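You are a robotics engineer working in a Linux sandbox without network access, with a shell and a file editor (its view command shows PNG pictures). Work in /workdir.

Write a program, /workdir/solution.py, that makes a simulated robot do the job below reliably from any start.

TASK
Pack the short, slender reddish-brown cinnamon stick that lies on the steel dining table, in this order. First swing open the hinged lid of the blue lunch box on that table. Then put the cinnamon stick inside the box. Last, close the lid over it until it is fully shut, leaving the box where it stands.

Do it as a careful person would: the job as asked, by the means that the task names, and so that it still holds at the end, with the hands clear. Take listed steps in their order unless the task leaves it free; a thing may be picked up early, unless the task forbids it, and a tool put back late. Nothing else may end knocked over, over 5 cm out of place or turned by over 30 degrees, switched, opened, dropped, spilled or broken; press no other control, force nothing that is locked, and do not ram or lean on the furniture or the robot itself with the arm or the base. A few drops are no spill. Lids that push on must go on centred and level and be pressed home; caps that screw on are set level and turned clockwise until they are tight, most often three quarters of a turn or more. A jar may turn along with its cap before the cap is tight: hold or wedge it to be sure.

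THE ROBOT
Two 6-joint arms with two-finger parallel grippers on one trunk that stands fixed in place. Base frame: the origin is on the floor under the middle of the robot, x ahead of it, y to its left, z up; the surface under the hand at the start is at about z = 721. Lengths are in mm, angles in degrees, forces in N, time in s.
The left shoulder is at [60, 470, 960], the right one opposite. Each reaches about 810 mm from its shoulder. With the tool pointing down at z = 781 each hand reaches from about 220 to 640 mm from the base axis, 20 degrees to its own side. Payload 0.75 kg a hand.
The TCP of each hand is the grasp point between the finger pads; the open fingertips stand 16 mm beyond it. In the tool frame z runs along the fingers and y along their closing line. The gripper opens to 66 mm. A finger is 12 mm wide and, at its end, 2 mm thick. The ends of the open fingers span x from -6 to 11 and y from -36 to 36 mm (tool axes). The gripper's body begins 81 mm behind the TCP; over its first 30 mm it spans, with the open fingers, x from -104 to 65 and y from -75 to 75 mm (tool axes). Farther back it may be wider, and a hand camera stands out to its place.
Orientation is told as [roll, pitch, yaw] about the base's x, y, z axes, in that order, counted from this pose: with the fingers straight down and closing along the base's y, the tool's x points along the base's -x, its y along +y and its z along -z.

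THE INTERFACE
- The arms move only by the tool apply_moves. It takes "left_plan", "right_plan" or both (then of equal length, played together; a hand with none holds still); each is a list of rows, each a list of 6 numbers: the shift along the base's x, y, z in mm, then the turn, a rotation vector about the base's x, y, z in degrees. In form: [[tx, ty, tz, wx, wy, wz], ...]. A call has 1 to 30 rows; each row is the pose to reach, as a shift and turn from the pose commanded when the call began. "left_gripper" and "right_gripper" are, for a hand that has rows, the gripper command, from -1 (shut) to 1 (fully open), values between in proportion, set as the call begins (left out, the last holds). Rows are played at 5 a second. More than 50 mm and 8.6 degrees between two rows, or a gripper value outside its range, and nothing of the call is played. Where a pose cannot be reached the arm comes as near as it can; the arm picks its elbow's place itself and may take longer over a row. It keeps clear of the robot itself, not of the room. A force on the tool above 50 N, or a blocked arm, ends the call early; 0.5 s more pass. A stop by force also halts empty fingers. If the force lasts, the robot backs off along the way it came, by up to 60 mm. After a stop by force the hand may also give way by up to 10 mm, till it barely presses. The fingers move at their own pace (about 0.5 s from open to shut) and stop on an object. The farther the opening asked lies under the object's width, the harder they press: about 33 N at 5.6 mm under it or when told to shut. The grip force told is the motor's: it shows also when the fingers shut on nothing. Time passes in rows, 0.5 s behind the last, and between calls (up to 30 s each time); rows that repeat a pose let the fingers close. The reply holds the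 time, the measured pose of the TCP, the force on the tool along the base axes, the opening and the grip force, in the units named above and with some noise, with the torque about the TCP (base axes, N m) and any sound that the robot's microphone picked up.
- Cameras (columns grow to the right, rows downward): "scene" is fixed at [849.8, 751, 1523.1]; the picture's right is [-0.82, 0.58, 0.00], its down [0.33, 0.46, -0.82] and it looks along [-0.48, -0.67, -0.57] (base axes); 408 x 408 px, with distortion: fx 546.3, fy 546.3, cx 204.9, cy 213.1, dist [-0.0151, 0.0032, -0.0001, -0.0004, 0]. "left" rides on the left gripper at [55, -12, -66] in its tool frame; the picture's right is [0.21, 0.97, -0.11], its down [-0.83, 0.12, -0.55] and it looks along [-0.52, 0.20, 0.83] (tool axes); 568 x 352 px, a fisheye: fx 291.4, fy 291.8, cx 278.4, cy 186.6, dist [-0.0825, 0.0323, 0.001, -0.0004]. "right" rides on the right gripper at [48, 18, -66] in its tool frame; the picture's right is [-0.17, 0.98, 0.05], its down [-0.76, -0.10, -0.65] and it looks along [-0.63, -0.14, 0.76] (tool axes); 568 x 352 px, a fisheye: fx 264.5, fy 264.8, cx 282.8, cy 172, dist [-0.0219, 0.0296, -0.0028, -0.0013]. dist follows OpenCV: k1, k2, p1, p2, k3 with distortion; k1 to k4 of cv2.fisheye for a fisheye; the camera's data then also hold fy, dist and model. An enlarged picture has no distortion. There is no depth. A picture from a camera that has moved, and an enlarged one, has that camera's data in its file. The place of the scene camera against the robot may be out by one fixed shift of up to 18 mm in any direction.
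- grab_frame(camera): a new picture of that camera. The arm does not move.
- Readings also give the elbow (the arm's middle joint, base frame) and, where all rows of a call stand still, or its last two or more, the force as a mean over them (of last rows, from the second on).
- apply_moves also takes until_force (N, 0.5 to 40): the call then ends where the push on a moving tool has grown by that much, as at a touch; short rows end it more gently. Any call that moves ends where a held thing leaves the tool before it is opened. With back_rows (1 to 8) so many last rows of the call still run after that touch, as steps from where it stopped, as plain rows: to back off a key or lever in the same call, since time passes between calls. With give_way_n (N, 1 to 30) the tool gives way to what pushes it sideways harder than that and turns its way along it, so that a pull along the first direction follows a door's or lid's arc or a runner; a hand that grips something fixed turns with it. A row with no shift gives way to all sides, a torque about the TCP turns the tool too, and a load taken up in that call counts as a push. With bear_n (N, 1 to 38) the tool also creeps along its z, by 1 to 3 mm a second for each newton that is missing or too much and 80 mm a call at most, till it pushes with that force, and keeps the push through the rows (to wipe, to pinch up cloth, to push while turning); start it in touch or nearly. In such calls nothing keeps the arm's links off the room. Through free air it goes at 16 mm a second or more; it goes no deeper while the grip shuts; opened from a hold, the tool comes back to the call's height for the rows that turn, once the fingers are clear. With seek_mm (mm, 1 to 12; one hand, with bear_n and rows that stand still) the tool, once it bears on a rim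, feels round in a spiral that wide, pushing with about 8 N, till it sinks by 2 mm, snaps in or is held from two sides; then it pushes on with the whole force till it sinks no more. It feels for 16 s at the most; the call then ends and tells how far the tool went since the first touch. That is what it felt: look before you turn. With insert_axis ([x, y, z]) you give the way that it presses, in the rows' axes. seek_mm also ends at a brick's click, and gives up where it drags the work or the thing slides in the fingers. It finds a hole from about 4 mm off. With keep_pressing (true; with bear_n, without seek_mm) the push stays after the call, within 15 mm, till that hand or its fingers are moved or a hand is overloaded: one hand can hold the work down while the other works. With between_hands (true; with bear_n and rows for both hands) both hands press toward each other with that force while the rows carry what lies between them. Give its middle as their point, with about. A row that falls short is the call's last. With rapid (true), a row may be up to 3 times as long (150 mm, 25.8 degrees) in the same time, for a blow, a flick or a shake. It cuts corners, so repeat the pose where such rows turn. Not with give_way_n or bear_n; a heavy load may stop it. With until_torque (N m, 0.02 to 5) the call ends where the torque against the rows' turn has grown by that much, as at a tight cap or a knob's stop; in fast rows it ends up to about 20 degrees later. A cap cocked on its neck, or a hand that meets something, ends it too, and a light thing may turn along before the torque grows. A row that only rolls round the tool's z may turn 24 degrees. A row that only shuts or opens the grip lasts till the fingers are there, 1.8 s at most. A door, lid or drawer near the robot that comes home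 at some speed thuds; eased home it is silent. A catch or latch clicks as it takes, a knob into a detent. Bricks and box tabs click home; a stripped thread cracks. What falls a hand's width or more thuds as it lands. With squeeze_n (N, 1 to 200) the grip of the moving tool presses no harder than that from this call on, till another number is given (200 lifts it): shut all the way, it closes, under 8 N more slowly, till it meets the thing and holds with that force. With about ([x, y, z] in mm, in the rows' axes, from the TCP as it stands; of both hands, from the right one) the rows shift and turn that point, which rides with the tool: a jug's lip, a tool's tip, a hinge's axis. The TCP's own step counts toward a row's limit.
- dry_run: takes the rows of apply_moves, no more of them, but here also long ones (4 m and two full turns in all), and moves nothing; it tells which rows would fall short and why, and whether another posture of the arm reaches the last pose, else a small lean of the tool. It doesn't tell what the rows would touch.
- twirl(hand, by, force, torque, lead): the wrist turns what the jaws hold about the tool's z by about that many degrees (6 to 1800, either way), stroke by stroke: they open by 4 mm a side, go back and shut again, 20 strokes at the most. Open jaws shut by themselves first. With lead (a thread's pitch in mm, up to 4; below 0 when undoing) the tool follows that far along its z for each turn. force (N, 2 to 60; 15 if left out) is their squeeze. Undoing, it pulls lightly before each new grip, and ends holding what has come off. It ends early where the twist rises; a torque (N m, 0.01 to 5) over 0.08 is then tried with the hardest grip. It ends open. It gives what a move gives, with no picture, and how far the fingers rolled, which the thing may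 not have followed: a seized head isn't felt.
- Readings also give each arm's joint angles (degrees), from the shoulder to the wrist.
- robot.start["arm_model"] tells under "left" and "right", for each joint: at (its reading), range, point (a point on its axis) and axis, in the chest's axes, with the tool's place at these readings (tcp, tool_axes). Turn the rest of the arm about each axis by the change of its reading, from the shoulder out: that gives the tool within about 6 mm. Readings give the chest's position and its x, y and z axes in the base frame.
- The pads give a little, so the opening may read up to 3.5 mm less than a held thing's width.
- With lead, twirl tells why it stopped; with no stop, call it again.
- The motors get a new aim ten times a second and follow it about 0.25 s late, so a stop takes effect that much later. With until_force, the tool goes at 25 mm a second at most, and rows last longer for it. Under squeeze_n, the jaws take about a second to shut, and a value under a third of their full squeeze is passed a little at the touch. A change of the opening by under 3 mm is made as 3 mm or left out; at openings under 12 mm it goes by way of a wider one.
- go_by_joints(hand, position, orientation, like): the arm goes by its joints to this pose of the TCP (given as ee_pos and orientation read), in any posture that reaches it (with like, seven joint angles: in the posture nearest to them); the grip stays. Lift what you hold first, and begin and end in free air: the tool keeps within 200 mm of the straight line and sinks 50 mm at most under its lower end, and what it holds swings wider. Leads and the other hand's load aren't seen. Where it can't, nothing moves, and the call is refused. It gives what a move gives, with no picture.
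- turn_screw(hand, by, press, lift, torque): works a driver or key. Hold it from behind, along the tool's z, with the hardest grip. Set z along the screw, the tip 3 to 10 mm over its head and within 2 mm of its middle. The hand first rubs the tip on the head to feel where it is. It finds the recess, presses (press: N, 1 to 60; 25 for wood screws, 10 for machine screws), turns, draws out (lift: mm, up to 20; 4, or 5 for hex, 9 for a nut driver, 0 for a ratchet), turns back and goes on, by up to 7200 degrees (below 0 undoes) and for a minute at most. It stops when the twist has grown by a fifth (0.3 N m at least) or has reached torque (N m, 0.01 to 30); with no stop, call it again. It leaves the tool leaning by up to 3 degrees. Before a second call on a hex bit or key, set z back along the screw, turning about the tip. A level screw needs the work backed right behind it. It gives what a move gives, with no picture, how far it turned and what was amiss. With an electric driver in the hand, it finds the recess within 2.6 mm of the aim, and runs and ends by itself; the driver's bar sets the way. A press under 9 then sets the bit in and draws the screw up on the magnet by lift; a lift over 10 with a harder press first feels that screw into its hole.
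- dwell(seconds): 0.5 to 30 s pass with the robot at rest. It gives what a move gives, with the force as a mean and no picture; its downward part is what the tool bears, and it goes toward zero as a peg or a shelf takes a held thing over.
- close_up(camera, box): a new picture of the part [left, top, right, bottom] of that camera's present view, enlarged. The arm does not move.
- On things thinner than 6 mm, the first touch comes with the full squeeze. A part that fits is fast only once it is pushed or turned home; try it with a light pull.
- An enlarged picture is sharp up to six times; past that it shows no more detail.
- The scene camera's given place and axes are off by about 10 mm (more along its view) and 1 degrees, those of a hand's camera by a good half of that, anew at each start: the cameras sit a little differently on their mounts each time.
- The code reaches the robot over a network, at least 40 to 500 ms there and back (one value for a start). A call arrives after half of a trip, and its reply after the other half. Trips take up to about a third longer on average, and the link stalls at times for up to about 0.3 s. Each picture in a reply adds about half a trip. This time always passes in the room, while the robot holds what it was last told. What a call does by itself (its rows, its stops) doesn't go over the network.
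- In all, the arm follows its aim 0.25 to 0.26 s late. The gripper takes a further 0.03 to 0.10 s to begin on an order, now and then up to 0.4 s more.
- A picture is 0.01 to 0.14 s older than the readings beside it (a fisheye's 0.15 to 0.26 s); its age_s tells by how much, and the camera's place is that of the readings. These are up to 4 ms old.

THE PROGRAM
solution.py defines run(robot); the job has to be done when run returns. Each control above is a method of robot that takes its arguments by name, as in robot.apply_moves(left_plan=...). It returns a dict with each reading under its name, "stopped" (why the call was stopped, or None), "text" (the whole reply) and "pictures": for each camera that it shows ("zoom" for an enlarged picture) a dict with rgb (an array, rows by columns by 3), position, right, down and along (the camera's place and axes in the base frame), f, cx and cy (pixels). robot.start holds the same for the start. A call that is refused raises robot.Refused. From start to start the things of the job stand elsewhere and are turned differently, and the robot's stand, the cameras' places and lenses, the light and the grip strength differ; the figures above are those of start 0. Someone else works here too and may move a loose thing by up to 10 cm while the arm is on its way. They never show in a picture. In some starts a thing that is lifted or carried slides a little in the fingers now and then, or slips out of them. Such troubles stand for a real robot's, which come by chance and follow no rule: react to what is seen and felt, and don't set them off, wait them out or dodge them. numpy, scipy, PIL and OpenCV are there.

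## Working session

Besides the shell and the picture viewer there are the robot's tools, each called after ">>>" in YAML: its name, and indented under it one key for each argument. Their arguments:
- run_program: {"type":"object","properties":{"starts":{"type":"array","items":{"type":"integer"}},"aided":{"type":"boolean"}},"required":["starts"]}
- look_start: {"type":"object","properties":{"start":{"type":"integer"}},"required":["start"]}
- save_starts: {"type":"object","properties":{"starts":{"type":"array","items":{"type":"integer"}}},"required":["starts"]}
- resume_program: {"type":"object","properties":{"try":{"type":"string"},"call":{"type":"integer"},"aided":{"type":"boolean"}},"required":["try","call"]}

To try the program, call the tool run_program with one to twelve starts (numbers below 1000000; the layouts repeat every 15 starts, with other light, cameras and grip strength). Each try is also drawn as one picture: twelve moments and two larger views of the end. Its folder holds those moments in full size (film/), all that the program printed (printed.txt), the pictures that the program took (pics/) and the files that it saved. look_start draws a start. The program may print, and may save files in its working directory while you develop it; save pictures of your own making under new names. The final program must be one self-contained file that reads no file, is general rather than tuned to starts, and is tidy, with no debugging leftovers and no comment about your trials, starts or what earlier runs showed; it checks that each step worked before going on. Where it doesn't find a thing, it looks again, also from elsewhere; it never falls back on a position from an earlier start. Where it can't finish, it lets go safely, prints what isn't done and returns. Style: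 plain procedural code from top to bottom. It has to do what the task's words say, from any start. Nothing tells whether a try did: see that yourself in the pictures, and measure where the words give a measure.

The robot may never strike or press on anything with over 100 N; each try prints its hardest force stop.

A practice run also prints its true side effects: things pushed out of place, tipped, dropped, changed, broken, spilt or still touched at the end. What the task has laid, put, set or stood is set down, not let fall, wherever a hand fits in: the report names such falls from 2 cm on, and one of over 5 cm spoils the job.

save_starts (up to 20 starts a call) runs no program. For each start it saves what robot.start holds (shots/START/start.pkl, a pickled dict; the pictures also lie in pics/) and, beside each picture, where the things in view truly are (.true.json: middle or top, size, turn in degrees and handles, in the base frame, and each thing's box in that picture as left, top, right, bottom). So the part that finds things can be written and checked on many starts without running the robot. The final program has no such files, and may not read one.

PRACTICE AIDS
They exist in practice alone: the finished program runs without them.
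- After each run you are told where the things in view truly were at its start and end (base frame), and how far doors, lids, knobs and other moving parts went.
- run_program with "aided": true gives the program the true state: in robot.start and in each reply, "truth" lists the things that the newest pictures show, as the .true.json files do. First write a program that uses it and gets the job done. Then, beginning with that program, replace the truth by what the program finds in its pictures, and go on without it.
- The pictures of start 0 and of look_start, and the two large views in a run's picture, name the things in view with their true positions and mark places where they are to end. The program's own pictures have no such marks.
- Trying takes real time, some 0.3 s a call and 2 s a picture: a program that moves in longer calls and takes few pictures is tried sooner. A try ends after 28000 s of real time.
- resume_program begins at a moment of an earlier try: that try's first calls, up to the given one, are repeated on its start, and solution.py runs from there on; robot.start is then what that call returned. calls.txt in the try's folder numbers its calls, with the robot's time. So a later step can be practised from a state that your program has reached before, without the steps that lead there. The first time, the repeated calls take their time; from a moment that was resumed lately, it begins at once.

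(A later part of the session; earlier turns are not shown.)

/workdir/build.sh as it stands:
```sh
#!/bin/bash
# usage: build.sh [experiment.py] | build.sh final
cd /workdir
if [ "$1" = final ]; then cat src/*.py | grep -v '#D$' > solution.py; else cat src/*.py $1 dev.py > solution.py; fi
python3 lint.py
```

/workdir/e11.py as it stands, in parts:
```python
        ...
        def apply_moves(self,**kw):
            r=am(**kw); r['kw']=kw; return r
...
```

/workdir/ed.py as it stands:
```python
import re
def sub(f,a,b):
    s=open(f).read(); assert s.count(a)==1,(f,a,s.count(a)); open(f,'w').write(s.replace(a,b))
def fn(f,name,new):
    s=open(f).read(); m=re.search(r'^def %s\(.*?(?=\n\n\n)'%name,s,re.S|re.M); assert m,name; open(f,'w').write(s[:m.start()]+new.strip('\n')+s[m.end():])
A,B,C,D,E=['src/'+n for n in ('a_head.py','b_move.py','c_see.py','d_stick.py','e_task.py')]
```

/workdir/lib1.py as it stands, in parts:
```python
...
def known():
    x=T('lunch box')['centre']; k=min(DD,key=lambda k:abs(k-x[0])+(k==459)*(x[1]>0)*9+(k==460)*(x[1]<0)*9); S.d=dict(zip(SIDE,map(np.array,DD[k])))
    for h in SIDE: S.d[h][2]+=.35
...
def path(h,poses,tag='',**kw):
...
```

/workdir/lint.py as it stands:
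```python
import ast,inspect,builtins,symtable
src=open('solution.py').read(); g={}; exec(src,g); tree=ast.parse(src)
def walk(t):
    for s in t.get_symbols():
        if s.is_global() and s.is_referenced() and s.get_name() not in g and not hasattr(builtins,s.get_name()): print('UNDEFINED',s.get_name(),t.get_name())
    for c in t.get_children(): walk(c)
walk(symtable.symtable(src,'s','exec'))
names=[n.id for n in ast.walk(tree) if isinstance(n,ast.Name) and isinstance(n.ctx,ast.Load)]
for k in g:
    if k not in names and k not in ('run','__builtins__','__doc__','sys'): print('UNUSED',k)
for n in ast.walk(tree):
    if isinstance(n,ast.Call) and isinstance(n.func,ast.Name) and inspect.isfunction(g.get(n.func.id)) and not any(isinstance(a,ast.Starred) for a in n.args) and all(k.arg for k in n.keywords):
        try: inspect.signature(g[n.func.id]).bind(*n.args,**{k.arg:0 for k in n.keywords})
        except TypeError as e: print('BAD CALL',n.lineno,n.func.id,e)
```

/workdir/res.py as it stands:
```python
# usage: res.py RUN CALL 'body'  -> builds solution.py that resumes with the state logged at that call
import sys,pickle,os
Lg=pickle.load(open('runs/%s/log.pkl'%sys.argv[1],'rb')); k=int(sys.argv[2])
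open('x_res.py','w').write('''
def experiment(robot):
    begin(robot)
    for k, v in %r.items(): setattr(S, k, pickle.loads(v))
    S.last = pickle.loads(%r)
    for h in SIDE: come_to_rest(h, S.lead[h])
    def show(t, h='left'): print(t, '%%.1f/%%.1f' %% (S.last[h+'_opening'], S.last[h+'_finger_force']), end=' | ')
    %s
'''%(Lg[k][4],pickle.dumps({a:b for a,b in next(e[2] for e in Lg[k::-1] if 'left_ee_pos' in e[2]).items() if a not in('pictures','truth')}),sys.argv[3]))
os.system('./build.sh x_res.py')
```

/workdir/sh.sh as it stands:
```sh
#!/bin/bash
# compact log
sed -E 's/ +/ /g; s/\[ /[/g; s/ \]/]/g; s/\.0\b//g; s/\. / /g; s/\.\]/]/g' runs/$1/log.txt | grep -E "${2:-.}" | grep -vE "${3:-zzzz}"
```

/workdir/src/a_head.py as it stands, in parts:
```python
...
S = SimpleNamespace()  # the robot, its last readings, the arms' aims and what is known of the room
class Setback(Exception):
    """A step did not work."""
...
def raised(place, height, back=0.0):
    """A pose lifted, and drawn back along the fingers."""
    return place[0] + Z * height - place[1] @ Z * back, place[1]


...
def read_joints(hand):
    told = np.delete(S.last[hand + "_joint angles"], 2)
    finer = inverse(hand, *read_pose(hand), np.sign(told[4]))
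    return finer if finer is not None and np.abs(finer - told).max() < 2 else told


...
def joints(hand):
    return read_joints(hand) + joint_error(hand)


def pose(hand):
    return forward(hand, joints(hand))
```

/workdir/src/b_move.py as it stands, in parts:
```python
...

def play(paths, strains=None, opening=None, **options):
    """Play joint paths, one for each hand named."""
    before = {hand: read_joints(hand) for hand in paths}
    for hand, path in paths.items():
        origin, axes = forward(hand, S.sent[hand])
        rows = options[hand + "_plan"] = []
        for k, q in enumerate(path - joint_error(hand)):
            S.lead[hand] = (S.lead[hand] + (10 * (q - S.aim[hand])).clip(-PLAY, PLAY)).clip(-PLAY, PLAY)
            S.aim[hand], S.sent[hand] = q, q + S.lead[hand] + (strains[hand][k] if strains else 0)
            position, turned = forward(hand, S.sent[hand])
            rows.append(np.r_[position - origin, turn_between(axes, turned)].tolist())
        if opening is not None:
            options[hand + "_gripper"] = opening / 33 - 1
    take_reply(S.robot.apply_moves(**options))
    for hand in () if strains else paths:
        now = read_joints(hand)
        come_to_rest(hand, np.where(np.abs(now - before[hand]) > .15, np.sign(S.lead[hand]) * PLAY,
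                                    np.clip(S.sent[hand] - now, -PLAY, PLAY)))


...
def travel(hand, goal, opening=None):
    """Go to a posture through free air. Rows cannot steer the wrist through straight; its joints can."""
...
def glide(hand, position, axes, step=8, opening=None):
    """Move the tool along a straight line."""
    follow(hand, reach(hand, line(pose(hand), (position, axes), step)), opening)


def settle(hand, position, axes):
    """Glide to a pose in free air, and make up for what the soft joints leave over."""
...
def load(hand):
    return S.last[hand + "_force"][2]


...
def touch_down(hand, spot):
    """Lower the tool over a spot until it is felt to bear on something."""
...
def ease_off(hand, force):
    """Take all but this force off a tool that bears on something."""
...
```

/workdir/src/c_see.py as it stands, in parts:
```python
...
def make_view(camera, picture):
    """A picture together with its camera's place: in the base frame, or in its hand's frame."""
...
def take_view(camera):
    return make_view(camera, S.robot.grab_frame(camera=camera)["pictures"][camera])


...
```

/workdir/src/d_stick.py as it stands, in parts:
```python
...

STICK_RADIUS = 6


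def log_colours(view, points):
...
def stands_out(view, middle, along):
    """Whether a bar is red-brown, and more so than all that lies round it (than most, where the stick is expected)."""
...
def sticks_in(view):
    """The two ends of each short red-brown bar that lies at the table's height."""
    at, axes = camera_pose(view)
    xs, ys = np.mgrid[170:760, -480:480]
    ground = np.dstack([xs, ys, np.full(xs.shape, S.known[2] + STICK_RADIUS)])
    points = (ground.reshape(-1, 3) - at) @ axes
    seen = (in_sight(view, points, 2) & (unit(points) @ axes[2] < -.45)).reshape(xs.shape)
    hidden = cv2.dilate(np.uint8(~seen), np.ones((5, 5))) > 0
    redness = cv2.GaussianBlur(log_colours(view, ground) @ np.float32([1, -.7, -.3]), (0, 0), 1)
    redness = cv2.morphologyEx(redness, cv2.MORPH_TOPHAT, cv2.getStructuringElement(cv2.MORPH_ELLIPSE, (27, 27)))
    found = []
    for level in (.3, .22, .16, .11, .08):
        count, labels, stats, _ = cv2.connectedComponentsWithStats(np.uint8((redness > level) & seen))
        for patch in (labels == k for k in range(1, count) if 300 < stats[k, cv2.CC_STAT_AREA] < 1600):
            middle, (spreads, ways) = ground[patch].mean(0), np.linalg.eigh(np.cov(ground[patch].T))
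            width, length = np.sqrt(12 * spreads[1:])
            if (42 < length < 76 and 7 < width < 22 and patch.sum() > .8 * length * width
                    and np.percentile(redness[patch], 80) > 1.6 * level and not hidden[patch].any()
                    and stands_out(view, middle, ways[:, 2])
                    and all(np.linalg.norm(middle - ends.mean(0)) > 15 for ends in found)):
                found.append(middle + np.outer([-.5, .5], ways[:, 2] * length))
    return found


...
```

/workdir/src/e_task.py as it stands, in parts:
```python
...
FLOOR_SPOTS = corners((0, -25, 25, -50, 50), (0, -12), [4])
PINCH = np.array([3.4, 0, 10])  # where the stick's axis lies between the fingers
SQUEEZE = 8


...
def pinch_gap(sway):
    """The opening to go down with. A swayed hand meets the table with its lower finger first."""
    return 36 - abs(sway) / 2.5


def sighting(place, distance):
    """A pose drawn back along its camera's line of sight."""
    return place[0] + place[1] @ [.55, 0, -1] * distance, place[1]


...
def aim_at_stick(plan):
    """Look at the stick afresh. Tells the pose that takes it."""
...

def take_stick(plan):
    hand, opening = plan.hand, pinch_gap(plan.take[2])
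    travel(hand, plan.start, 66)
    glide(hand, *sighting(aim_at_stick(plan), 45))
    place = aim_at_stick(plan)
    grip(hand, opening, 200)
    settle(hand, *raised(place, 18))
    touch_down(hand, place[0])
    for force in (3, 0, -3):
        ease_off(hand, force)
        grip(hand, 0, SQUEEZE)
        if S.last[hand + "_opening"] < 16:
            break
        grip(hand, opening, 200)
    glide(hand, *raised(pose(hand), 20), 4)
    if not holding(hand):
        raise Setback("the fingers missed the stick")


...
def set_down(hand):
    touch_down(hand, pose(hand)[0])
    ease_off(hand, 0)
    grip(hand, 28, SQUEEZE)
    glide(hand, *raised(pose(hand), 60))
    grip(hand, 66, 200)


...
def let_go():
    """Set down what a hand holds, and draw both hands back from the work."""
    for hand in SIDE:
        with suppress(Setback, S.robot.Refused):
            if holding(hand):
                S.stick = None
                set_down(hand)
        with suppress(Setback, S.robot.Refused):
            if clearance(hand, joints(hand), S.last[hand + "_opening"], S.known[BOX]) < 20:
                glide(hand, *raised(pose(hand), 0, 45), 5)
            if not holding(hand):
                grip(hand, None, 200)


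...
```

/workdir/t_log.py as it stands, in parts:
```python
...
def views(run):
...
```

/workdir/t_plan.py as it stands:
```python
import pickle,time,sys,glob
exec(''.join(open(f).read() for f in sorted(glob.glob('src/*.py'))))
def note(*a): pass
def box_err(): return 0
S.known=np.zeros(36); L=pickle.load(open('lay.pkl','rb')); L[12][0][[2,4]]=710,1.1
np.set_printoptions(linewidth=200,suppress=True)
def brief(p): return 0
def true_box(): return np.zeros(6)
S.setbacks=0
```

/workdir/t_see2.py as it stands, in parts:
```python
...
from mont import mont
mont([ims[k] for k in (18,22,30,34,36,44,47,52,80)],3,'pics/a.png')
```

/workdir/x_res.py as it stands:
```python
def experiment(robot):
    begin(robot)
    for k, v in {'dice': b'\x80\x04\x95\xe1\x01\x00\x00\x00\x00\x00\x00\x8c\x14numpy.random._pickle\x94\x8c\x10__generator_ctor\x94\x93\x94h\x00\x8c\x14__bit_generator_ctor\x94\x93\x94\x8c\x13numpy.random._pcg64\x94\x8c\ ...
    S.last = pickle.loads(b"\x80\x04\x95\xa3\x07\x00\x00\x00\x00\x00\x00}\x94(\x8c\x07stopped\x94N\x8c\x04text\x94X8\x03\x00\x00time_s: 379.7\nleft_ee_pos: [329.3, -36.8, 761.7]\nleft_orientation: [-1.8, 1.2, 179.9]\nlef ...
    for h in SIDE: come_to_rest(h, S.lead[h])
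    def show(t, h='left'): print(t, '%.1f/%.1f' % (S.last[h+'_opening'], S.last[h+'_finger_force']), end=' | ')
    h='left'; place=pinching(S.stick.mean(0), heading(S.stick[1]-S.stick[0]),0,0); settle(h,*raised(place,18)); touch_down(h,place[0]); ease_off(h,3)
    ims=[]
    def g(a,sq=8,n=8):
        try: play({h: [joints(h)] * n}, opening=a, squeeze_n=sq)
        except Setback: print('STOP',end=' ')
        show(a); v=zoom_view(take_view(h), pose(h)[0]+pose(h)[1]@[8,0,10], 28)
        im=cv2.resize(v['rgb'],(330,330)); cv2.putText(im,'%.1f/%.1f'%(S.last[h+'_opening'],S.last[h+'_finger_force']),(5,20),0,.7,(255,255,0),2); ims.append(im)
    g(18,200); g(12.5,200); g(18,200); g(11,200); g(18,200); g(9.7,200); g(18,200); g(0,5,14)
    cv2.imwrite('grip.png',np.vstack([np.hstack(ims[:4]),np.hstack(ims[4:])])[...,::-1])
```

View /workdir/runs/083_start320/grip.png

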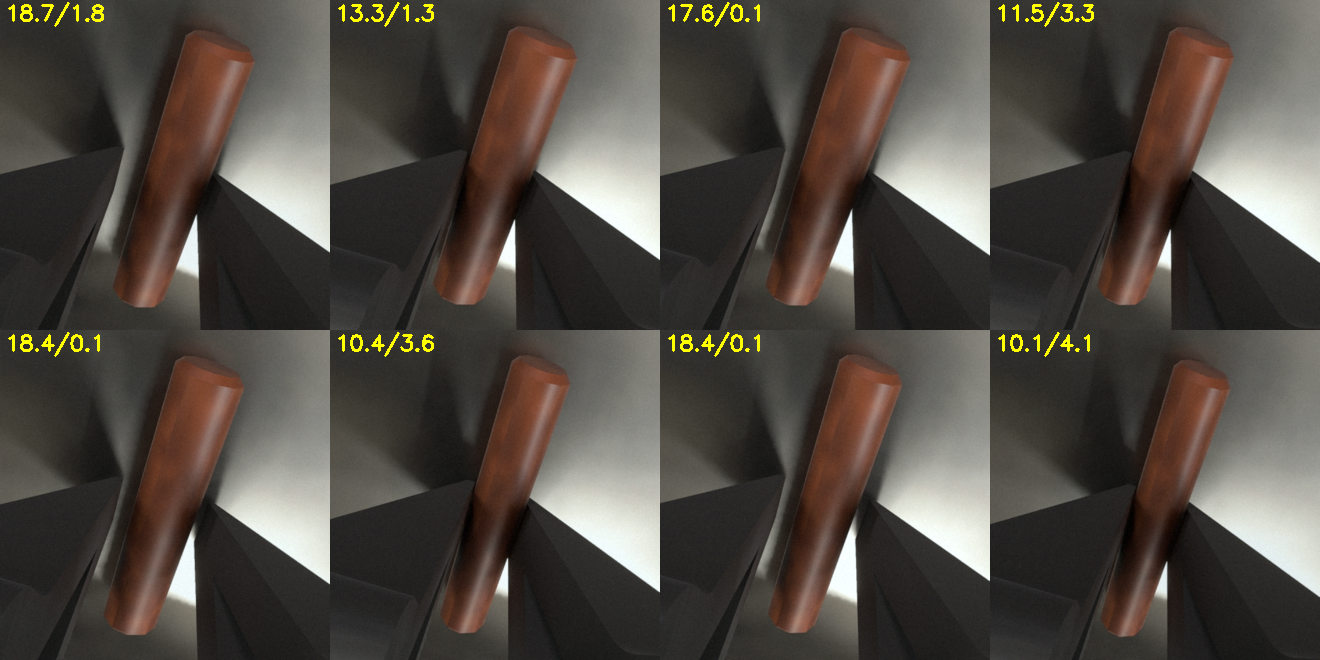

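```bash
cd /workdir && cat > /tmp/e4.py <<'EOF'
import sys; sys.path.insert(0,'/workdir')
from ed import *
fn(B,'grip','''
def grip(hand, opening):
    play({hand: [joints(hand)] * 4}, opening=opening)
''')
sub(B,"def play(paths, strains=None, opening=None, **options):","def play(paths, strains=None, opening=None):")
sub(B,"    before = {hand: read_joints(hand) for hand in paths}\n","    before, options = {hand: read_joints(hand) for hand in paths}, {}\n")
sub(E,"SQUEEZE = 8\n","")
fn(E,'holding','''
def finger_force(hand):
    return S.last[hand + "_finger_force"]


def holding(hand):
    return 5 < S.last[hand + "_opening"] < 16 and finger_force(hand) > .7
''')
fn(E,'take_stick','''
def pinch(hand):
    """Shut the fingers a little farther each time, until they just hold the stick. A steady squeeze may crush it."""
    ease_off(hand, 3)
    grip(hand, 18)
    for force in (0, -3, -6):
        if finger_force(hand) > 1:
            ease_off(hand, force)
    drag = finger_force(hand)
    for opening in np.arange(11.3, 6, -.6):
        grip(hand, opening)
        if finger_force(hand) > drag + 2.5:
            break
        grip(hand, 18)


def take_stick(plan):
    hand = plan.hand
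    travel(hand, plan.start, 66)
    glide(hand, *sighting(aim_at_stick(plan), 45))
    place = aim_at_stick(plan)
    grip(hand, pinch_gap(plan.take[2]))
    settle(hand, *raised(place, 18))
    touch_down(hand, place[0])
    pinch(hand)
    glide(hand, *raised(pose(hand), 25), 4)
    if not holding(hand):
        raise Setback("the fingers missed the stick")
''')
sub(E,"grip(hand, 28, SQUEEZE)","grip(hand, 28)")
sub(E,"grip(hand, 66, 200)","grip(hand, 66)")
sub(E,'''            if not holding(hand):
                grip(hand, None, 200)
''','')
EOF
python3 /tmp/e4.py; python3 res.py 077_start320 160 "h='left'; plan=SimpleNamespace(hand=h,take=(0,0,0))
    for k in range(5):
        plan.start=inverse(h,*sighting(pinching(S.stick.mean(0), heading(S.stick[1]-S.stick[0]),0,0),90))
        try: take_stick(plan); show('up'); glide(h,*raised(pose(h),60)); glide(h,*raised(pose(h),-55)); show('down'); set_down(h)
        except Setback as e: print(e); let_go()"
```

```text
UNUSED experiment
```

>>> resume_program:
  try: "077_start320"
  call: 160
  aided: true

```text
start 320: the program ran to its end; ended at 551 s after 123 calls; force stops 0; side effects: cinnamon quill broken; picture: runs/084_start320/film.png
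truly, at the start (base frame, mm): lunch box lid middle [499.0, 86.0, 783.0], turned to -0.0 degrees (shut 0.0, open 105.0); cinnamon quill middle [312.0, -42.0, 717.0], turned -89.0 degrees; chopstick middle [400.0, 225.0, 713.0], turned 6.0 degrees; chopstick middle [398.0, 239.0, 713.0], turned 6.0 degrees; lunch box middle [502.0, 87.0, 734.0], turned -61.0 degrees; used rice bowl middle [387.0, 366.0, 737.0], turned -91.0 degrees
truly, at the end (base frame, mm): lunch box lid middle [613.0, 150.0, 829.0], turned to 105.0 degrees (shut 0.0, open 105.0); cinnamon quill middle [312.0, -34.0, 717.0], turned -90.0 degrees; lunch box top [508.0, 91.0, 715.0], turned -61.0 degrees; table drawer middle [361.0, 99.0, 613.0], slid to 0.0 (shut 0.0, open 255.0); lunch box middle [508.0, 91.0, 734.0], turned -61.0 degrees; chopstick middle [400.0, 225.0, 713.0], turned 6.0 degrees; chopstick middle [398.0, 239.0, 713.0], turned 6.0 degrees; used rice bowl middle [387.0, 366.0, 737.0], turned -91.0 degrees
truly, parts that move: lunch box lid turns from 0 (shut) to 105 (open) degrees: -0 at the start, -0 to 105 on the way, 105 at the end; table drawer slides from 0 (shut) to 255 (open) mm: 0 at the start, 0 to 0 on the way, 0 at the end
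stopped in row 2 (left hand): the held thing left the tool; the commanded pose is now the measured one
the fingers missed the stick
stopped in row 3 (left hand): the held thing left the tool; the commanded pose is now the measured one
g(S.stick[1]-S.stick[0]),0,0),90))
                                            ^^^^^^^^^^^^
AttributeError: 'NoneType' object has no attribute 'mean'
```

```bash
cd /workdir && ./sh.sh 084_start320 'pinch/grip|set_down/grip|take_stick/glide' | sed -E 's/T \[508 91 -61 105\] 0//; s/d5 [-0-9.]* //; s/ e \[[^]]*\] q \[[^]]*\]//' | cut -c1-110
```

```text
#3 take_stick/glide l [331 -39 765] F [15 -29 -7] 65.9  [312, -42, 717]
#23 pinch/grip l [309 -43 731] F [7 -15 1] 18.4  [312, -42, 717]
#24 pinch/grip l [309 -43 731] F [6 -13 1] 11.9 2.5  [312, -41, 717]
#25 pinch/grip l [308 -43 731] F [-3 6 0] 18  [312, -41, 717]
#26 pinch/grip l [309 -43 731] F [-4 6 0] 10.4 stopped in row 2 (left hand): the held thing left the tool; the
#30 take_stick/glide l [332 -36 767] F [15 -29 -6] 65.9  [312, -40, 717]
#49 pinch/grip l [308 -41 731] F [-5 10 0] 18.4  [312, -40, 717]
#50 pinch/grip l [308 -41 731] F [-5 10 0] 11.5  [312, -40, 717]
#51 pinch/grip l [308 -41 731] F [-4 10 0] 18.4  [312, -40, 717]
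#52 pinch/grip l [308 -41 731] F [-6 13 0] 10.4  [312, -40, 717]
#53 pinch/grip l [309 -40 731] F [-2 6 0] 18.4  [312, -40, 717]
#54 pinch/grip l [309 -40 731] F [-4 10 0] 10.4  [313, -40, 717]
#55 pinch/grip l [309 -40 731] F [-4 8 0] 18.4  [313, -40, 717]
#56 pinch/grip l [309 -40 731] F [-5 10 0] 8.6  [312, -39, 717]
#57 pinch/grip l [309 -40 731] F [-5 10 1] 17.6  [312, -39, 717]
#58 pinch/grip l [309 -40 731] F [-1 3 0] 9.7  [312, -39, 717]
#59 pinch/grip l [309 -40 731] F [-3 10 0] 17.6  [312, -39, 717]
#60 pinch/grip l [309 -40 731] F [-3 8 0] 9.4  [312, -39, 717]
#61 pinch/grip l [309 -40 731] F [-3 8 0] 18.4  [312, -39, 717]
#62 pinch/grip l [309 -40 731] F [-4 8 0] 8.6  [312, -39, 717]
#63 pinch/grip l [309 -40 731] F [-1 3 0] 17.6  [312, -39, 717]
#64 pinch/grip l [309 -40 731] F [-4 8 0] 7.2  [312, -38, 717]
#65 pinch/grip l [309 -40 731] F [-4 8 1] 18.4  [312, -38, 717]
#66 pinch/grip l [309 -40 731] F [-4 8 0] 6.8 1.7  [312, -38, 717]
#67 pinch/grip l [309 -40 731] F [-3 8 0] 17.6  [312, -38, 717]
#68 take_stick/glide l [306 -35 745] F [8 -16 -10] 17.6  [312, -37, 717]
#72 take_stick/glide l [332 -34 766] F [14 -28 -7] 65.9  [312, -37, 717]
#95 pinch/grip l [307 -38 731] F [3 -5 -1] 17.6  [312, -37, 717]
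#96 pinch/grip l [307 -38 731] F [8 -18 -2] 10.8  [312, -37, 717]
#97 pinch/grip l [307 -38 731] F [1 -3 0] 17.3  [312, -37, 717]
#98 pinch/grip l [307 -38 731] F [10 -22 -1] 10.8  [312, -37, 717]
#99 pinch/grip l [307 -37 731] F [0 0 1] 17.3  [312, -37, 717]
#100 pinch/grip l [307 -38 731] F [-6 15 0] 10.1  [312, -37, 717]
#101 pinch/grip l [307 -38 731] F [1 -4 -1] 18  [312, -37, 717]
#102 pinch/grip l [307 -38 731] F [1 -3 -1] 10.1  [312, -37, 717]
#103 pinch/grip l [307 -38 731] F [2 -4 -2] 18  [312, -37, 717]
#104 pinch/grip l [307 -38 731] F [1 -2 -1] 8.3  [312, -36, 717]
#105 pinch/grip l [306 -38 731] F [-1 0 -2] 18.4  [312, -36, 717]
#106 pinch/grip l [307 -38 731] F [2 -3 -1] 8.3  [312, -36, 717]
#107 pinch/grip l [306 -38 731] F [0 -1 -1] 18.4  [312, -36, 717]
#108 pinch/grip l [306 -38 731] F [2 -5 -2] 6.8  [312, -36, 717]
#109 pinch/grip l [306 -38 731] F [0 0 -1] 18  [312, -36, 717]
#110 pinch/grip l [307 -38 731] F [1 -1 0] 7.9  [312, -36, 717]
#111 pinch/grip l [306 -38 731] F [0 0 -1] 17.6  [312, -36, 717]
#112 pinch/grip l [306 -38 731] F [1 -2 -1] 6.5 2.8 stopped in row 3 (left hand): the held thing left the tool
#120 set_down/grip l [306 -32 732] F [1 -1 1] 26.6  
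#122 set_down/grip l [304 -36 787] F [0 0 -9] 65.5  
```

```bash
cd /workdir && ./sh.sh 077_start319 'take_stick/grip' | cut -c1-60; cat > solution.py <<'EOF'
def run(robot):
    H='left'
    def g(op, n, show=True, **kw):
        if op is not None: kw[H+'_gripper']=op/33-1
        r = robot.apply_moves(**{H+'_plan':[[0]*6]*n}, **kw)
        if show: print('%.1f/%.0f%s'%(r[H+'_opening'], r[H+'_finger_force'], '!' if r['stopped'] else ''), end=' ')
        return r[H+'_opening']
    for sq in (5,4,3,2):
        print('\ns',sq,end=': ')
        for o in (13,13.7,14.4,15,15.7,20):
            g(22,2,False,squeeze_n=200); print('%.1f>'%g(o,3,False),end='')
            g(0,1,squeeze_n=sq); g(None,8); print('|',end=' ')
EOF
```

```text
#196 take_stick/grip l [365 157 777] e [0.2 -0.1 -0.3] q [45
#212 take_stick/grip l [351 133 735] e [1.3 -1.8 -0] q [49 3
#243 take_stick/grip l [461 81 777] e [-0.8 0.2 -2.7] q [47 
#261 take_stick/grip l [456 68 737] e [0.6 -0.9 0.2] q [48 5
```

>>> resume_program:
  try: "077_start319"
  call: 211

```text
start 319: the program ran to its end; ended at 628 s after 96 calls; force stops 0; side effects: cinnamon quill is still touched; picture: runs/085_start319/film.png
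truly, at the start (base frame, mm): lunch box lid middle [552.0, -23.0, 784.0], turned to -0.0 degrees (shut 0.0, open 105.0); cinnamon quill middle [343.0, 143.0, 723.0], turned 128.0 degrees; chopstick middle [400.0, 277.0, 720.0], turned -4.0 degrees; chopstick middle [401.0, 291.0, 720.0], turned -4.0 degrees; used rice bowl middle [408.0, 376.0, 744.0], turned -94.0 degrees; table drawer middle [368.0, 102.0, 620.0], slid to 0.0 (shut 0.0, open 255.0); lunch box middle [555.0, -23.0, 739.0], turned -93.0 degrees
truly, at the end (base frame, mm): lunch box lid middle [634.0, -49.0, 827.0], turned to 105.0 degrees (shut 0.0, open 105.0); cinnamon quill middle [346.0, 134.0, 723.0], turned 128.0 degrees; lunch box top [528.0, -13.0, 721.0], turned -109.0 degrees; table drawer middle [368.0, 102.0, 620.0], slid to 0.0 (shut 0.0, open 255.0); chopstick middle [400.0, 277.0, 720.0], turned -4.0 degrees; chopstick middle [401.0, 291.0, 720.0], turned -4.0 degrees; lunch box middle [528.0, -13.0, 739.0], turned -109.0 degrees; used rice bowl middle [408.0, 376.0, 744.0], turned -94.0 degrees
truly, parts that move: lunch box lid turns from 0 (shut) to 105 (open) degrees: -0 at the start, -0 to 105 on the way, 105 at the end; table drawer slides from 0 (shut) to 255 (open) mm: 0 at the start, 0 to 0 on the way, 0 at the end

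s 5: 13.0>10.3/22 10.7/6 | 13.7>10.7/5 10.7/5 | 14.7>10.0/12 10.0/12 | 15.1>10.0/11 10.0/11 | 16.1>10.3/7 10.3/7 | 19.3>10.7/6 10.7/6 | 
s 4: 12.6>10.7/5 10.7/5 | 13.7>10.7/4 10.7/4 | 14.7>10.0/12 10.0/12 | 15.1>10.0/11 10.0/11 | 16.1>10.3/5 10.3/5 | 19.3>10.3/5 10.3/6 | 
s 3: 13.3>9.8/13 9.8/14 | 13.7>10.7/3 10.7/3 | 14.5>9.8/12 9.8/12 | 14.8>9.8/12 9.8/12 | 15.8>9.4/4 10.2/5 | 19.2>10.0/6 10.0/5 | 
s 2: 13.0>9.2/23 10.0/5 | 14.1>10.5/2 10.5/1 | 14.5>9.4/13 9.4/13 | 15.4>9.9/5 9.9/5 | 15.9>9.0/25 10.0/4 | 19.1>8.8/24 9.9/4 |
```

```bash
cd /workdir && cat > /tmp/len.py <<'EOF'
import pickle,glob,numpy as np
out=[]
for run in sorted(glob.glob('runs/05[1-4]_*')+glob.glob('runs/077_*')):
    Lg=pickle.load(open(run+'/log.pkl','rb'))
    for e in Lg:
        n,kw,r=e[:3]
        for h in ('left','right'):
            if kw.get('squeeze_n',200)<50 and kw.get(h+'_gripper')==-1 and r[h+'_opening']>5:
                st=pickle.loads(e[4]['stick'])
                if st is not None: out.append((np.linalg.norm(st[1]-st[0]), r[h+'_opening']+r[h+'_finger_force']/15))
out=np.array(out); k=np.median(out[:,1]/out[:,0]); print(k, np.sort(out[:,1]-k*out[:,0]).round(1))
EOF
python3 /tmp/len.py
```

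```text
0.2084138470123714 [-5.2 -3.  -2.4 -2.4 -2.1 -1.9 -1.9 -1.9 -1.8 -1.7 -1.2 -1.  -0.8 -0.8
 -0.8 -0.6 -0.3 -0.2 -0.2 -0.1 -0.1 -0.   0.   0.1  0.1  0.1  0.1  0.1
  0.2  0.2  0.2  0.2  0.2  0.2  0.3  0.3  0.4  0.4  0.4  0.4  0.4  0.7
  0.7  0.9]
```

```bash
cd /workdir && cat > /tmp/e5.py <<'EOF'
import sys; sys.path.insert(0,'/workdir')
from ed import *
fn(B,'grip','''
def grip(hand, opening, squeeze=200):
    play({hand: [joints(hand)] * (4 if opening else 12)}, opening=opening, squeeze_n=squeeze)
''')
sub(B,"def play(paths, strains=None, opening=None):","def play(paths, strains=None, opening=None, **options):")
sub(B,"    before, options = {hand: read_joints(hand) for hand in paths}, {}\n","    before = {hand: read_joints(hand) for hand in paths}\n")
sub(E,"between the fingers\n","between the fingers\nSQUEEZE = 5\n")
sub(D,"STICK_RADIUS = 6\n","STICK_RADIUS = 6\nSLENDERNESS = 4.75  # length over width\n")
sub(E,'''def finger_force(hand):
    return S.last[hand + "_finger_force"]


''','')
fn(E,'holding','''
def holding(hand):
    return 5 < S.last[hand + "_opening"] < 15
''')
fn(E,'pinch','''
def pinch(hand):
    """Take hold of the stick, which dents easily. The fingers shut in steps: one is to end just within its width."""
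    poised = np.linalg.norm(S.stick[1] - S.stick[0]) / SLENDERNESS + 4
    ease_off(hand, 3)
    for force in (0, -2, -4, -6):
        grip(hand, 24)
        grip(hand, poised)
        if S.last[hand + "_finger_force"] > 1.5:
            ease_off(hand, force)
        elif abs(S.last[hand + "_opening"] - poised) < .5:
            break
    grip(hand, 0, SQUEEZE)
''')
sub(E,'''    grip(hand, 28)
''','''    grip(hand, 28, SQUEEZE)
''')
sub(E,'''                glide(hand, *raised(pose(hand), 0, 45), 5)
''','''                glide(hand, *raised(pose(hand), 0, 45), 5)
            if not holding(hand):
                grip(hand, None)
''')
EOF
python3 /tmp/e5.py; python3 res.py 077_start320 160 "h='left'; plan=SimpleNamespace(hand=h,take=(0,0,0))
    for k in range(3):
        plan.start=inverse(h,*sighting(pinching(S.stick.mean(0), heading(S.stick[1]-S.stick[0]),0,0),90))
        try: take_stick(plan); show('up'); glide(h,*raised(pose(h),60)); glide(h,*raised(pose(h),-55)); show('down'); set_down(h)
        except Setback as e: print(e); let_go(); break"
```

```text
UNUSED experiment
```

>>> resume_program:
  try: "077_start320"
  call: 160
  aided: true

```text
start 320: the program ran to its end; ended at 599 s after 169 calls; force stops 0; side effects: cinnamon quill broken; picture: runs/086_start320/film.png
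truly, at the start (base frame, mm): lunch box lid middle [499.0, 86.0, 783.0], turned to -0.0 degrees (shut 0.0, open 105.0); cinnamon quill middle [312.0, -42.0, 717.0], turned -89.0 degrees; chopstick middle [400.0, 225.0, 713.0], turned 6.0 degrees; chopstick middle [398.0, 239.0, 713.0], turned 6.0 degrees; lunch box middle [502.0, 87.0, 734.0], turned -61.0 degrees; used rice bowl middle [387.0, 366.0, 737.0], turned -91.0 degrees
truly, at the end (base frame, mm): lunch box lid middle [613.0, 150.0, 829.0], turned to 105.0 degrees (shut 0.0, open 105.0); cinnamon quill middle [307.0, -32.0, 717.0], turned -90.0 degrees; lunch box top [508.0, 91.0, 715.0], turned -61.0 degrees; table drawer middle [361.0, 99.0, 613.0], slid to 0.0 (shut 0.0, open 255.0); lunch box middle [508.0, 91.0, 734.0], turned -61.0 degrees; chopstick middle [400.0, 225.0, 713.0], turned 6.0 degrees; chopstick middle [398.0, 239.0, 713.0], turned 6.0 degrees; used rice bowl middle [387.0, 366.0, 737.0], turned -91.0 degrees
truly, parts that move: lunch box lid turns from 0 (shut) to 105 (open) degrees: -0 at the start, -0 to 105 on the way, 105 at the end; table drawer slides from 0 (shut) to 255 (open) mm: 0 at the start, 0 to 0 on the way, 0 at the end
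up 10.4/4.2 | down 10.4/3.9 | up 8.3/6.2 | down 8.3/5.9 | up 5.8/6.7 | down 5.8/5.8 |
```

```bash
cd /workdir && ./sh.sh 086_start320 'pinch/grip|set_down/grip|take_stick/glide' | sed -E 's/T \[508 91 -61 105\] 0//; s/d5 [-0-9.]* //; s/ e \[[^]]*\] q \[[^]]*\]//' | cut -c1-110
```

```text
#3 take_stick/glide l [331 -39 766] F [15 -30 -7] 65.9  [312, -42, 717]
#26 pinch/grip l [308 -42 731] F [13 -27 -4] 23.8  [312, -42, 717]
#27 pinch/grip l [307 -40 731] F [-6 13 0] 16.6  [312, -40, 717]
#28 pinch/grip l [307 -41 731] F [0 2 0] 10.4 3.8  [311, -38, 717]
#29 take_stick/glide l [306 -39 749] F [6 -14 -9] 10.4 4.2  [310, -37, 735]
#58 set_down/grip l [306 -38 731] F [-1 5 4] 26.3  
#60 set_down/grip l [305 -35 783] F [0 1 -8] 65.5  
#63 take_stick/glide l [333 -35 767] F [16 -28 -6] 65.5  [311, -38, 717]
#88 pinch/grip l [306 -39 731] F [6 -16 -3] 23.8  [311, -38, 717]
#89 pinch/grip l [306 -39 731] F [7 -16 -3] 17.3  [311, -38, 717]
#90 pinch/grip l [306 -38 731] F [4 -7 0] 8.3 6.4  [310, -36, 717]
#91 take_stick/glide l [305 -36 752] F [9 -23 -9] 8.3 6.2  [309, -34, 738]
#117 set_down/grip l [305 -36 731] F [-2 5 4] 27  
#119 set_down/grip l [306 -39 791] F [0 2 -8] 65.9  
#122 take_stick/glide l [328 -32 764] F [6 -12 1] 65.9  [309, -36, 717]
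#143 pinch/grip l [305 -38 731] F [-3 6 2] 24.5  [309, -36, 717]
#144 pinch/grip l [305 -38 731] F [-6 11 2] 16.6  [309, -36, 717]
#145 pinch/grip l [306 -38 731] F [-4 9 2] 5.8 6.3  [309, -36, 717]
#146 take_stick/glide l [303 -33 744] F [11 -22 -10] 5.8 6.7  [307, -31, 729]
#167 set_down/grip l [304 -30 731] F [1 0 0] 26.6  
#169 set_down/grip l [304 -34 792] F [0 0 -8] 65.9  
```

```bash
cd /workdir && cat > /tmp/v.py <<'EOF'
import sys; sys.path.insert(0,'/workdir')
from t_plan import *
Lg=pickle.load(open('runs/077_start320/log.pkl','rb'))
k=209; n,kw,r,known,st=Lg[k]; print(n,kw)
for a,b in st.items(): setattr(S,a,pickle.loads(b))
S.last=next(e[2] for e in Lg[k-1::-1] if 'left_ee_pos' in e[2] and e[0]!='grab_frame')
view=make_view('left',r['pictures']['left'])
cv2.imwrite('pics/a.png',cv2.resize(view['rgb'],None,fx=1.5,fy=1.5)[...,::-1])
src=open('src/d_stick.py').read().replace("            if (42 <","            print(level,middle.round(),round(width,1),round(length),round(patch.sum()/length/width,2),np.percentile(redness[patch],80).round(2),hidden[patch].any(),stands_out(view,middle,ways[:,2]))\n            if (42 <")
exec(src); print(sticks_in(view))
EOF
python3 /tmp/v.py
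```

```text
grab_frame {'camera': 'left'}
0.3 [434.  28. 718.] 26.4 87 0.4 0.49 False False
0.22 [437.  27. 718.] 32.4 87 0.45 0.45 False False
0.16 [318. 210. 718.] 18.1 41 0.76 0.22 True False
0.16 [439.  26. 718.] 36.8 89 0.48 0.44 False False
0.11 [338. 212. 718.] 21.4 94 0.74 0.19 True False
0.11 [500.  56. 718.] 9.2 79 0.89 0.17 False False
0.08 [511.  39. 718.] 12.0 172 0.7 0.15 False False
[]
```

View /workdir/pics/a.png

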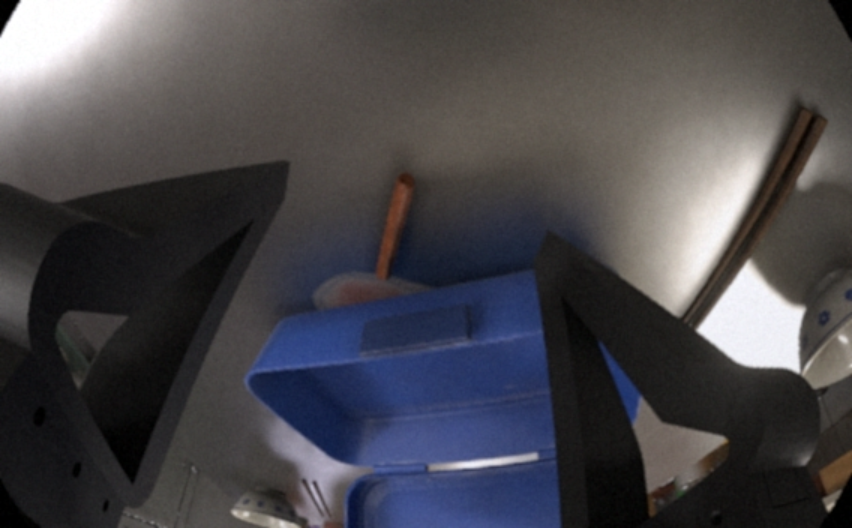

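```bash
cd /workdir && cat t_sl.py; cat t_log.py; ls t_*.py; ls shots | wc -l
```

```text
from t_log import *
import re
for run in sys.argv[1:]:
    print(run); last=None
    for l in open(f'runs/{run}/log.txt'):
        l=re.sub(r' +',' ',l.strip()).replace('[ ','[').replace('. ',' ').replace(' ]',']').replace('.]',']')
        m=re.search(r"T \[([^]]*)\]",l)
        if m: last=m.group(1)
        if l.startswith('PLAN'): print('  [',last,']',l[:l.index('{')],re.search(r"'cost': [-0-9.]+",l).group(0))
        elif l.startswith(('SETBACK','GOAL','PRESS')): print('  ',l[:120])
        elif 'zzz' in l: print('     ',re.sub(r'q \[[^]]*\] d5 [-0-9.]+ ','',l)[:130].replace('slide_box/bear_down',''))
    print('  [',last,']')
from t_plan import *
def load(run):
    L=pickle.load(open(f'runs/{run}/log.pkl','rb'))
    return [(n,kw,r,SimpleNamespace(**{k:pickle.loads(v) for k,v in st.items()})) for n,kw,r,_,st in L]
if __name__=='__main__':
  for run,ks in (('038_start11',(41,42,43)),('038_start0',(35,36))):
    L=load(run)
    for k in ks:
        n,kw,r,st=L[k]; S.last=r
        for h in SIDE: print(k,h,(st.sent[h]-read_joints(h)).round(1),np.linalg.norm(forward(h,st.sent[h])[0]-read_pose(h)[0]).round(),np.linalg.norm(turn_between(forward(h,st.sent[h])[1],read_pose(h)[1])).round(1))
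    print(r['stopped'])
def views(run):
    Lg=load(run); lid=0; T={}
    for k,(n,kw,r,st) in enumerate(Lg):
        if 'left_ee_pos' in r: last=r
        for t in r.get('truth',[]):
            if 'tilt' in t or 'pivot' in t: T[t['name']]=t
        if n in ('grab_frame','close_up'):
            for a,b in vars(st).items(): setattr(S,a,b)
            S.last=last
            yield k,make_view(kw['camera'],list(r['pictures'].values())[0]),T
def overlay(v):
    I=v['rgb'].copy(); parts=parts_in_view(v,S.known[BOX])
    for k in range(5):
        _,px,nr=outline(v,parts,k,5)
        if not len(px): continue
        o,sc=blue_edge(v,px,nr,3)
        for u,a,s in zip(px,o,sc): cv2.circle(I,tuple(np.int32(u.round())),1,(0,255,0) if abs(a)<1.5 and s>.8 else (255,0,0),-1)
    return I
def sheet(ims,name,cols=3,scale=1):
    H=max(i.shape[0] for i in ims); W=max(i.shape[1] for i in ims); rows=-(-len(ims)//cols); M=np.zeros((rows*H,cols*W,3),np.uint8)
    for k,i in enumerate(ims): M[k//cols*H:k//cols*H+i.shape[0],k%cols*W:k%cols*W+i.shape[1]]=i
    cv2.imwrite('pics/'+name,cv2.resize(M,None,fx=scale,fy=scale,interpolation=cv2.INTER_AREA)[...,::-1])
t_all.py
t_b.py
t_bk.py
t_cmd.py
t_d.py
t_f.py
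t_g.py
t_gr.py
t_h.py
t_in.py
t_j.py
t_lid.py
t_log.py
t_low.py
t_map.py
t_mc.py
t_n.py
t_n2.py
t_n3.py
t_near.py
t_o.py
t_o2.py
t_ob.py
t_plan.py
t_plan2.py
t_pop.py
t_pt.py
t_q.py
t_r.py
t_rf.py
t_s5.py
t_see.py
t_see2.py
t_sl.py
t_st.py
t_st2.py
t_st3.py
t_st4.py
t_sv.py
t_v.py
t_v2.py
40
```

```bash
cd /workdir && cp src/d_stick.py /tmp/d_old.py && python3 - <<'EOF'
import sys; sys.path.insert(0,'/workdir')
from ed import *
sub(D,"np.float32([1, -.7, -.3]), (0, 0), 1)\n","np.float32([1, -.7, -.3]), (0, 0), 1).clip(-.05)\n")
EOF
python3 /tmp/v.py | tail -3; cat > t_sr.py <<'EOF'
from t_log import *
cv2.setNumThreads(1)
G=dict(globals()); exec(open('/tmp/d_old.py').read(),G)
tot=np.zeros((2,2),int)
for run in sys.argv[1:]:
    for k,v,T in views(run[5:]):
        t=T.get('cinnamon quill')
        if not t or k<4 or not hasattr(S,'known') or t['centre'][2]>S.known[2]+15: continue
        res=[]
        for i,f in enumerate((G['sticks_in'],sticks_in)):
            d=[(np.linalg.norm(e.mean(0)[:2]-t['centre'][:2]),np.linalg.norm(e[1]-e[0])) for e in f(v)]
            good=[x for x in d if x[0]<45]; tot[i]+=[bool(good),len(d)-len(good)]; res.append((bool(good),len(d)-len(good),round(good[0][1]-t['size'][1]) if good else 0))
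        if res[0][:2]!=res[1][:2] or abs(res[0][2]-res[1][2])>2: print(run[5:],k,v['camera'],res,flush=True)
print(tot)
EOF
(timeout 560 python3 t_sr.py runs/052_* runs/077_* runs/046_* > /tmp/n1.txt & timeout 560 python3 t_sr.py runs/048_* runs/055_* > /tmp/n2.txt; wait); cat /tmp/n1.txt /tmp/n2.txt | sed 's/start//; s/False/F/g; s/True/T/g; s/, /,/g' | grep -v "^077_320" | paste - - -
```

```text
0.08 [434.  26. 718.] 25.4 95 0.55 0.42 False False
[array([[442.0686872 ,  29.4487576 , 718.11738542],
       [382.07095244,  32.49718835, 718.11738542]])]
052_109 242 right [(T,0,1),(T,0,-3)]	052_109 247 left [(T,0,3),(T,0,0)]	052_109 252 right [(T,0,6),(T,0,0)]
052_169 227 left [(T,0,5),(T,0,0)]	052_171 307 left [(T,0,1),(T,0,-2)]	052_171 310 left [(T,0,2),(T,0,-1)]
052_172 200 left [(T,0,1),(T,0,-2)]	052_173 189 left [(T,0,4),(T,0,-1)]	052_174 222 right [(T,0,4),(T,0,1)]
052_179 189 left [(T,0,1),(T,0,-2)]		
```

```bash
cd /workdir && ./build.sh x_fault.py && echo built
```

```text
UNUSED experiment
built
```

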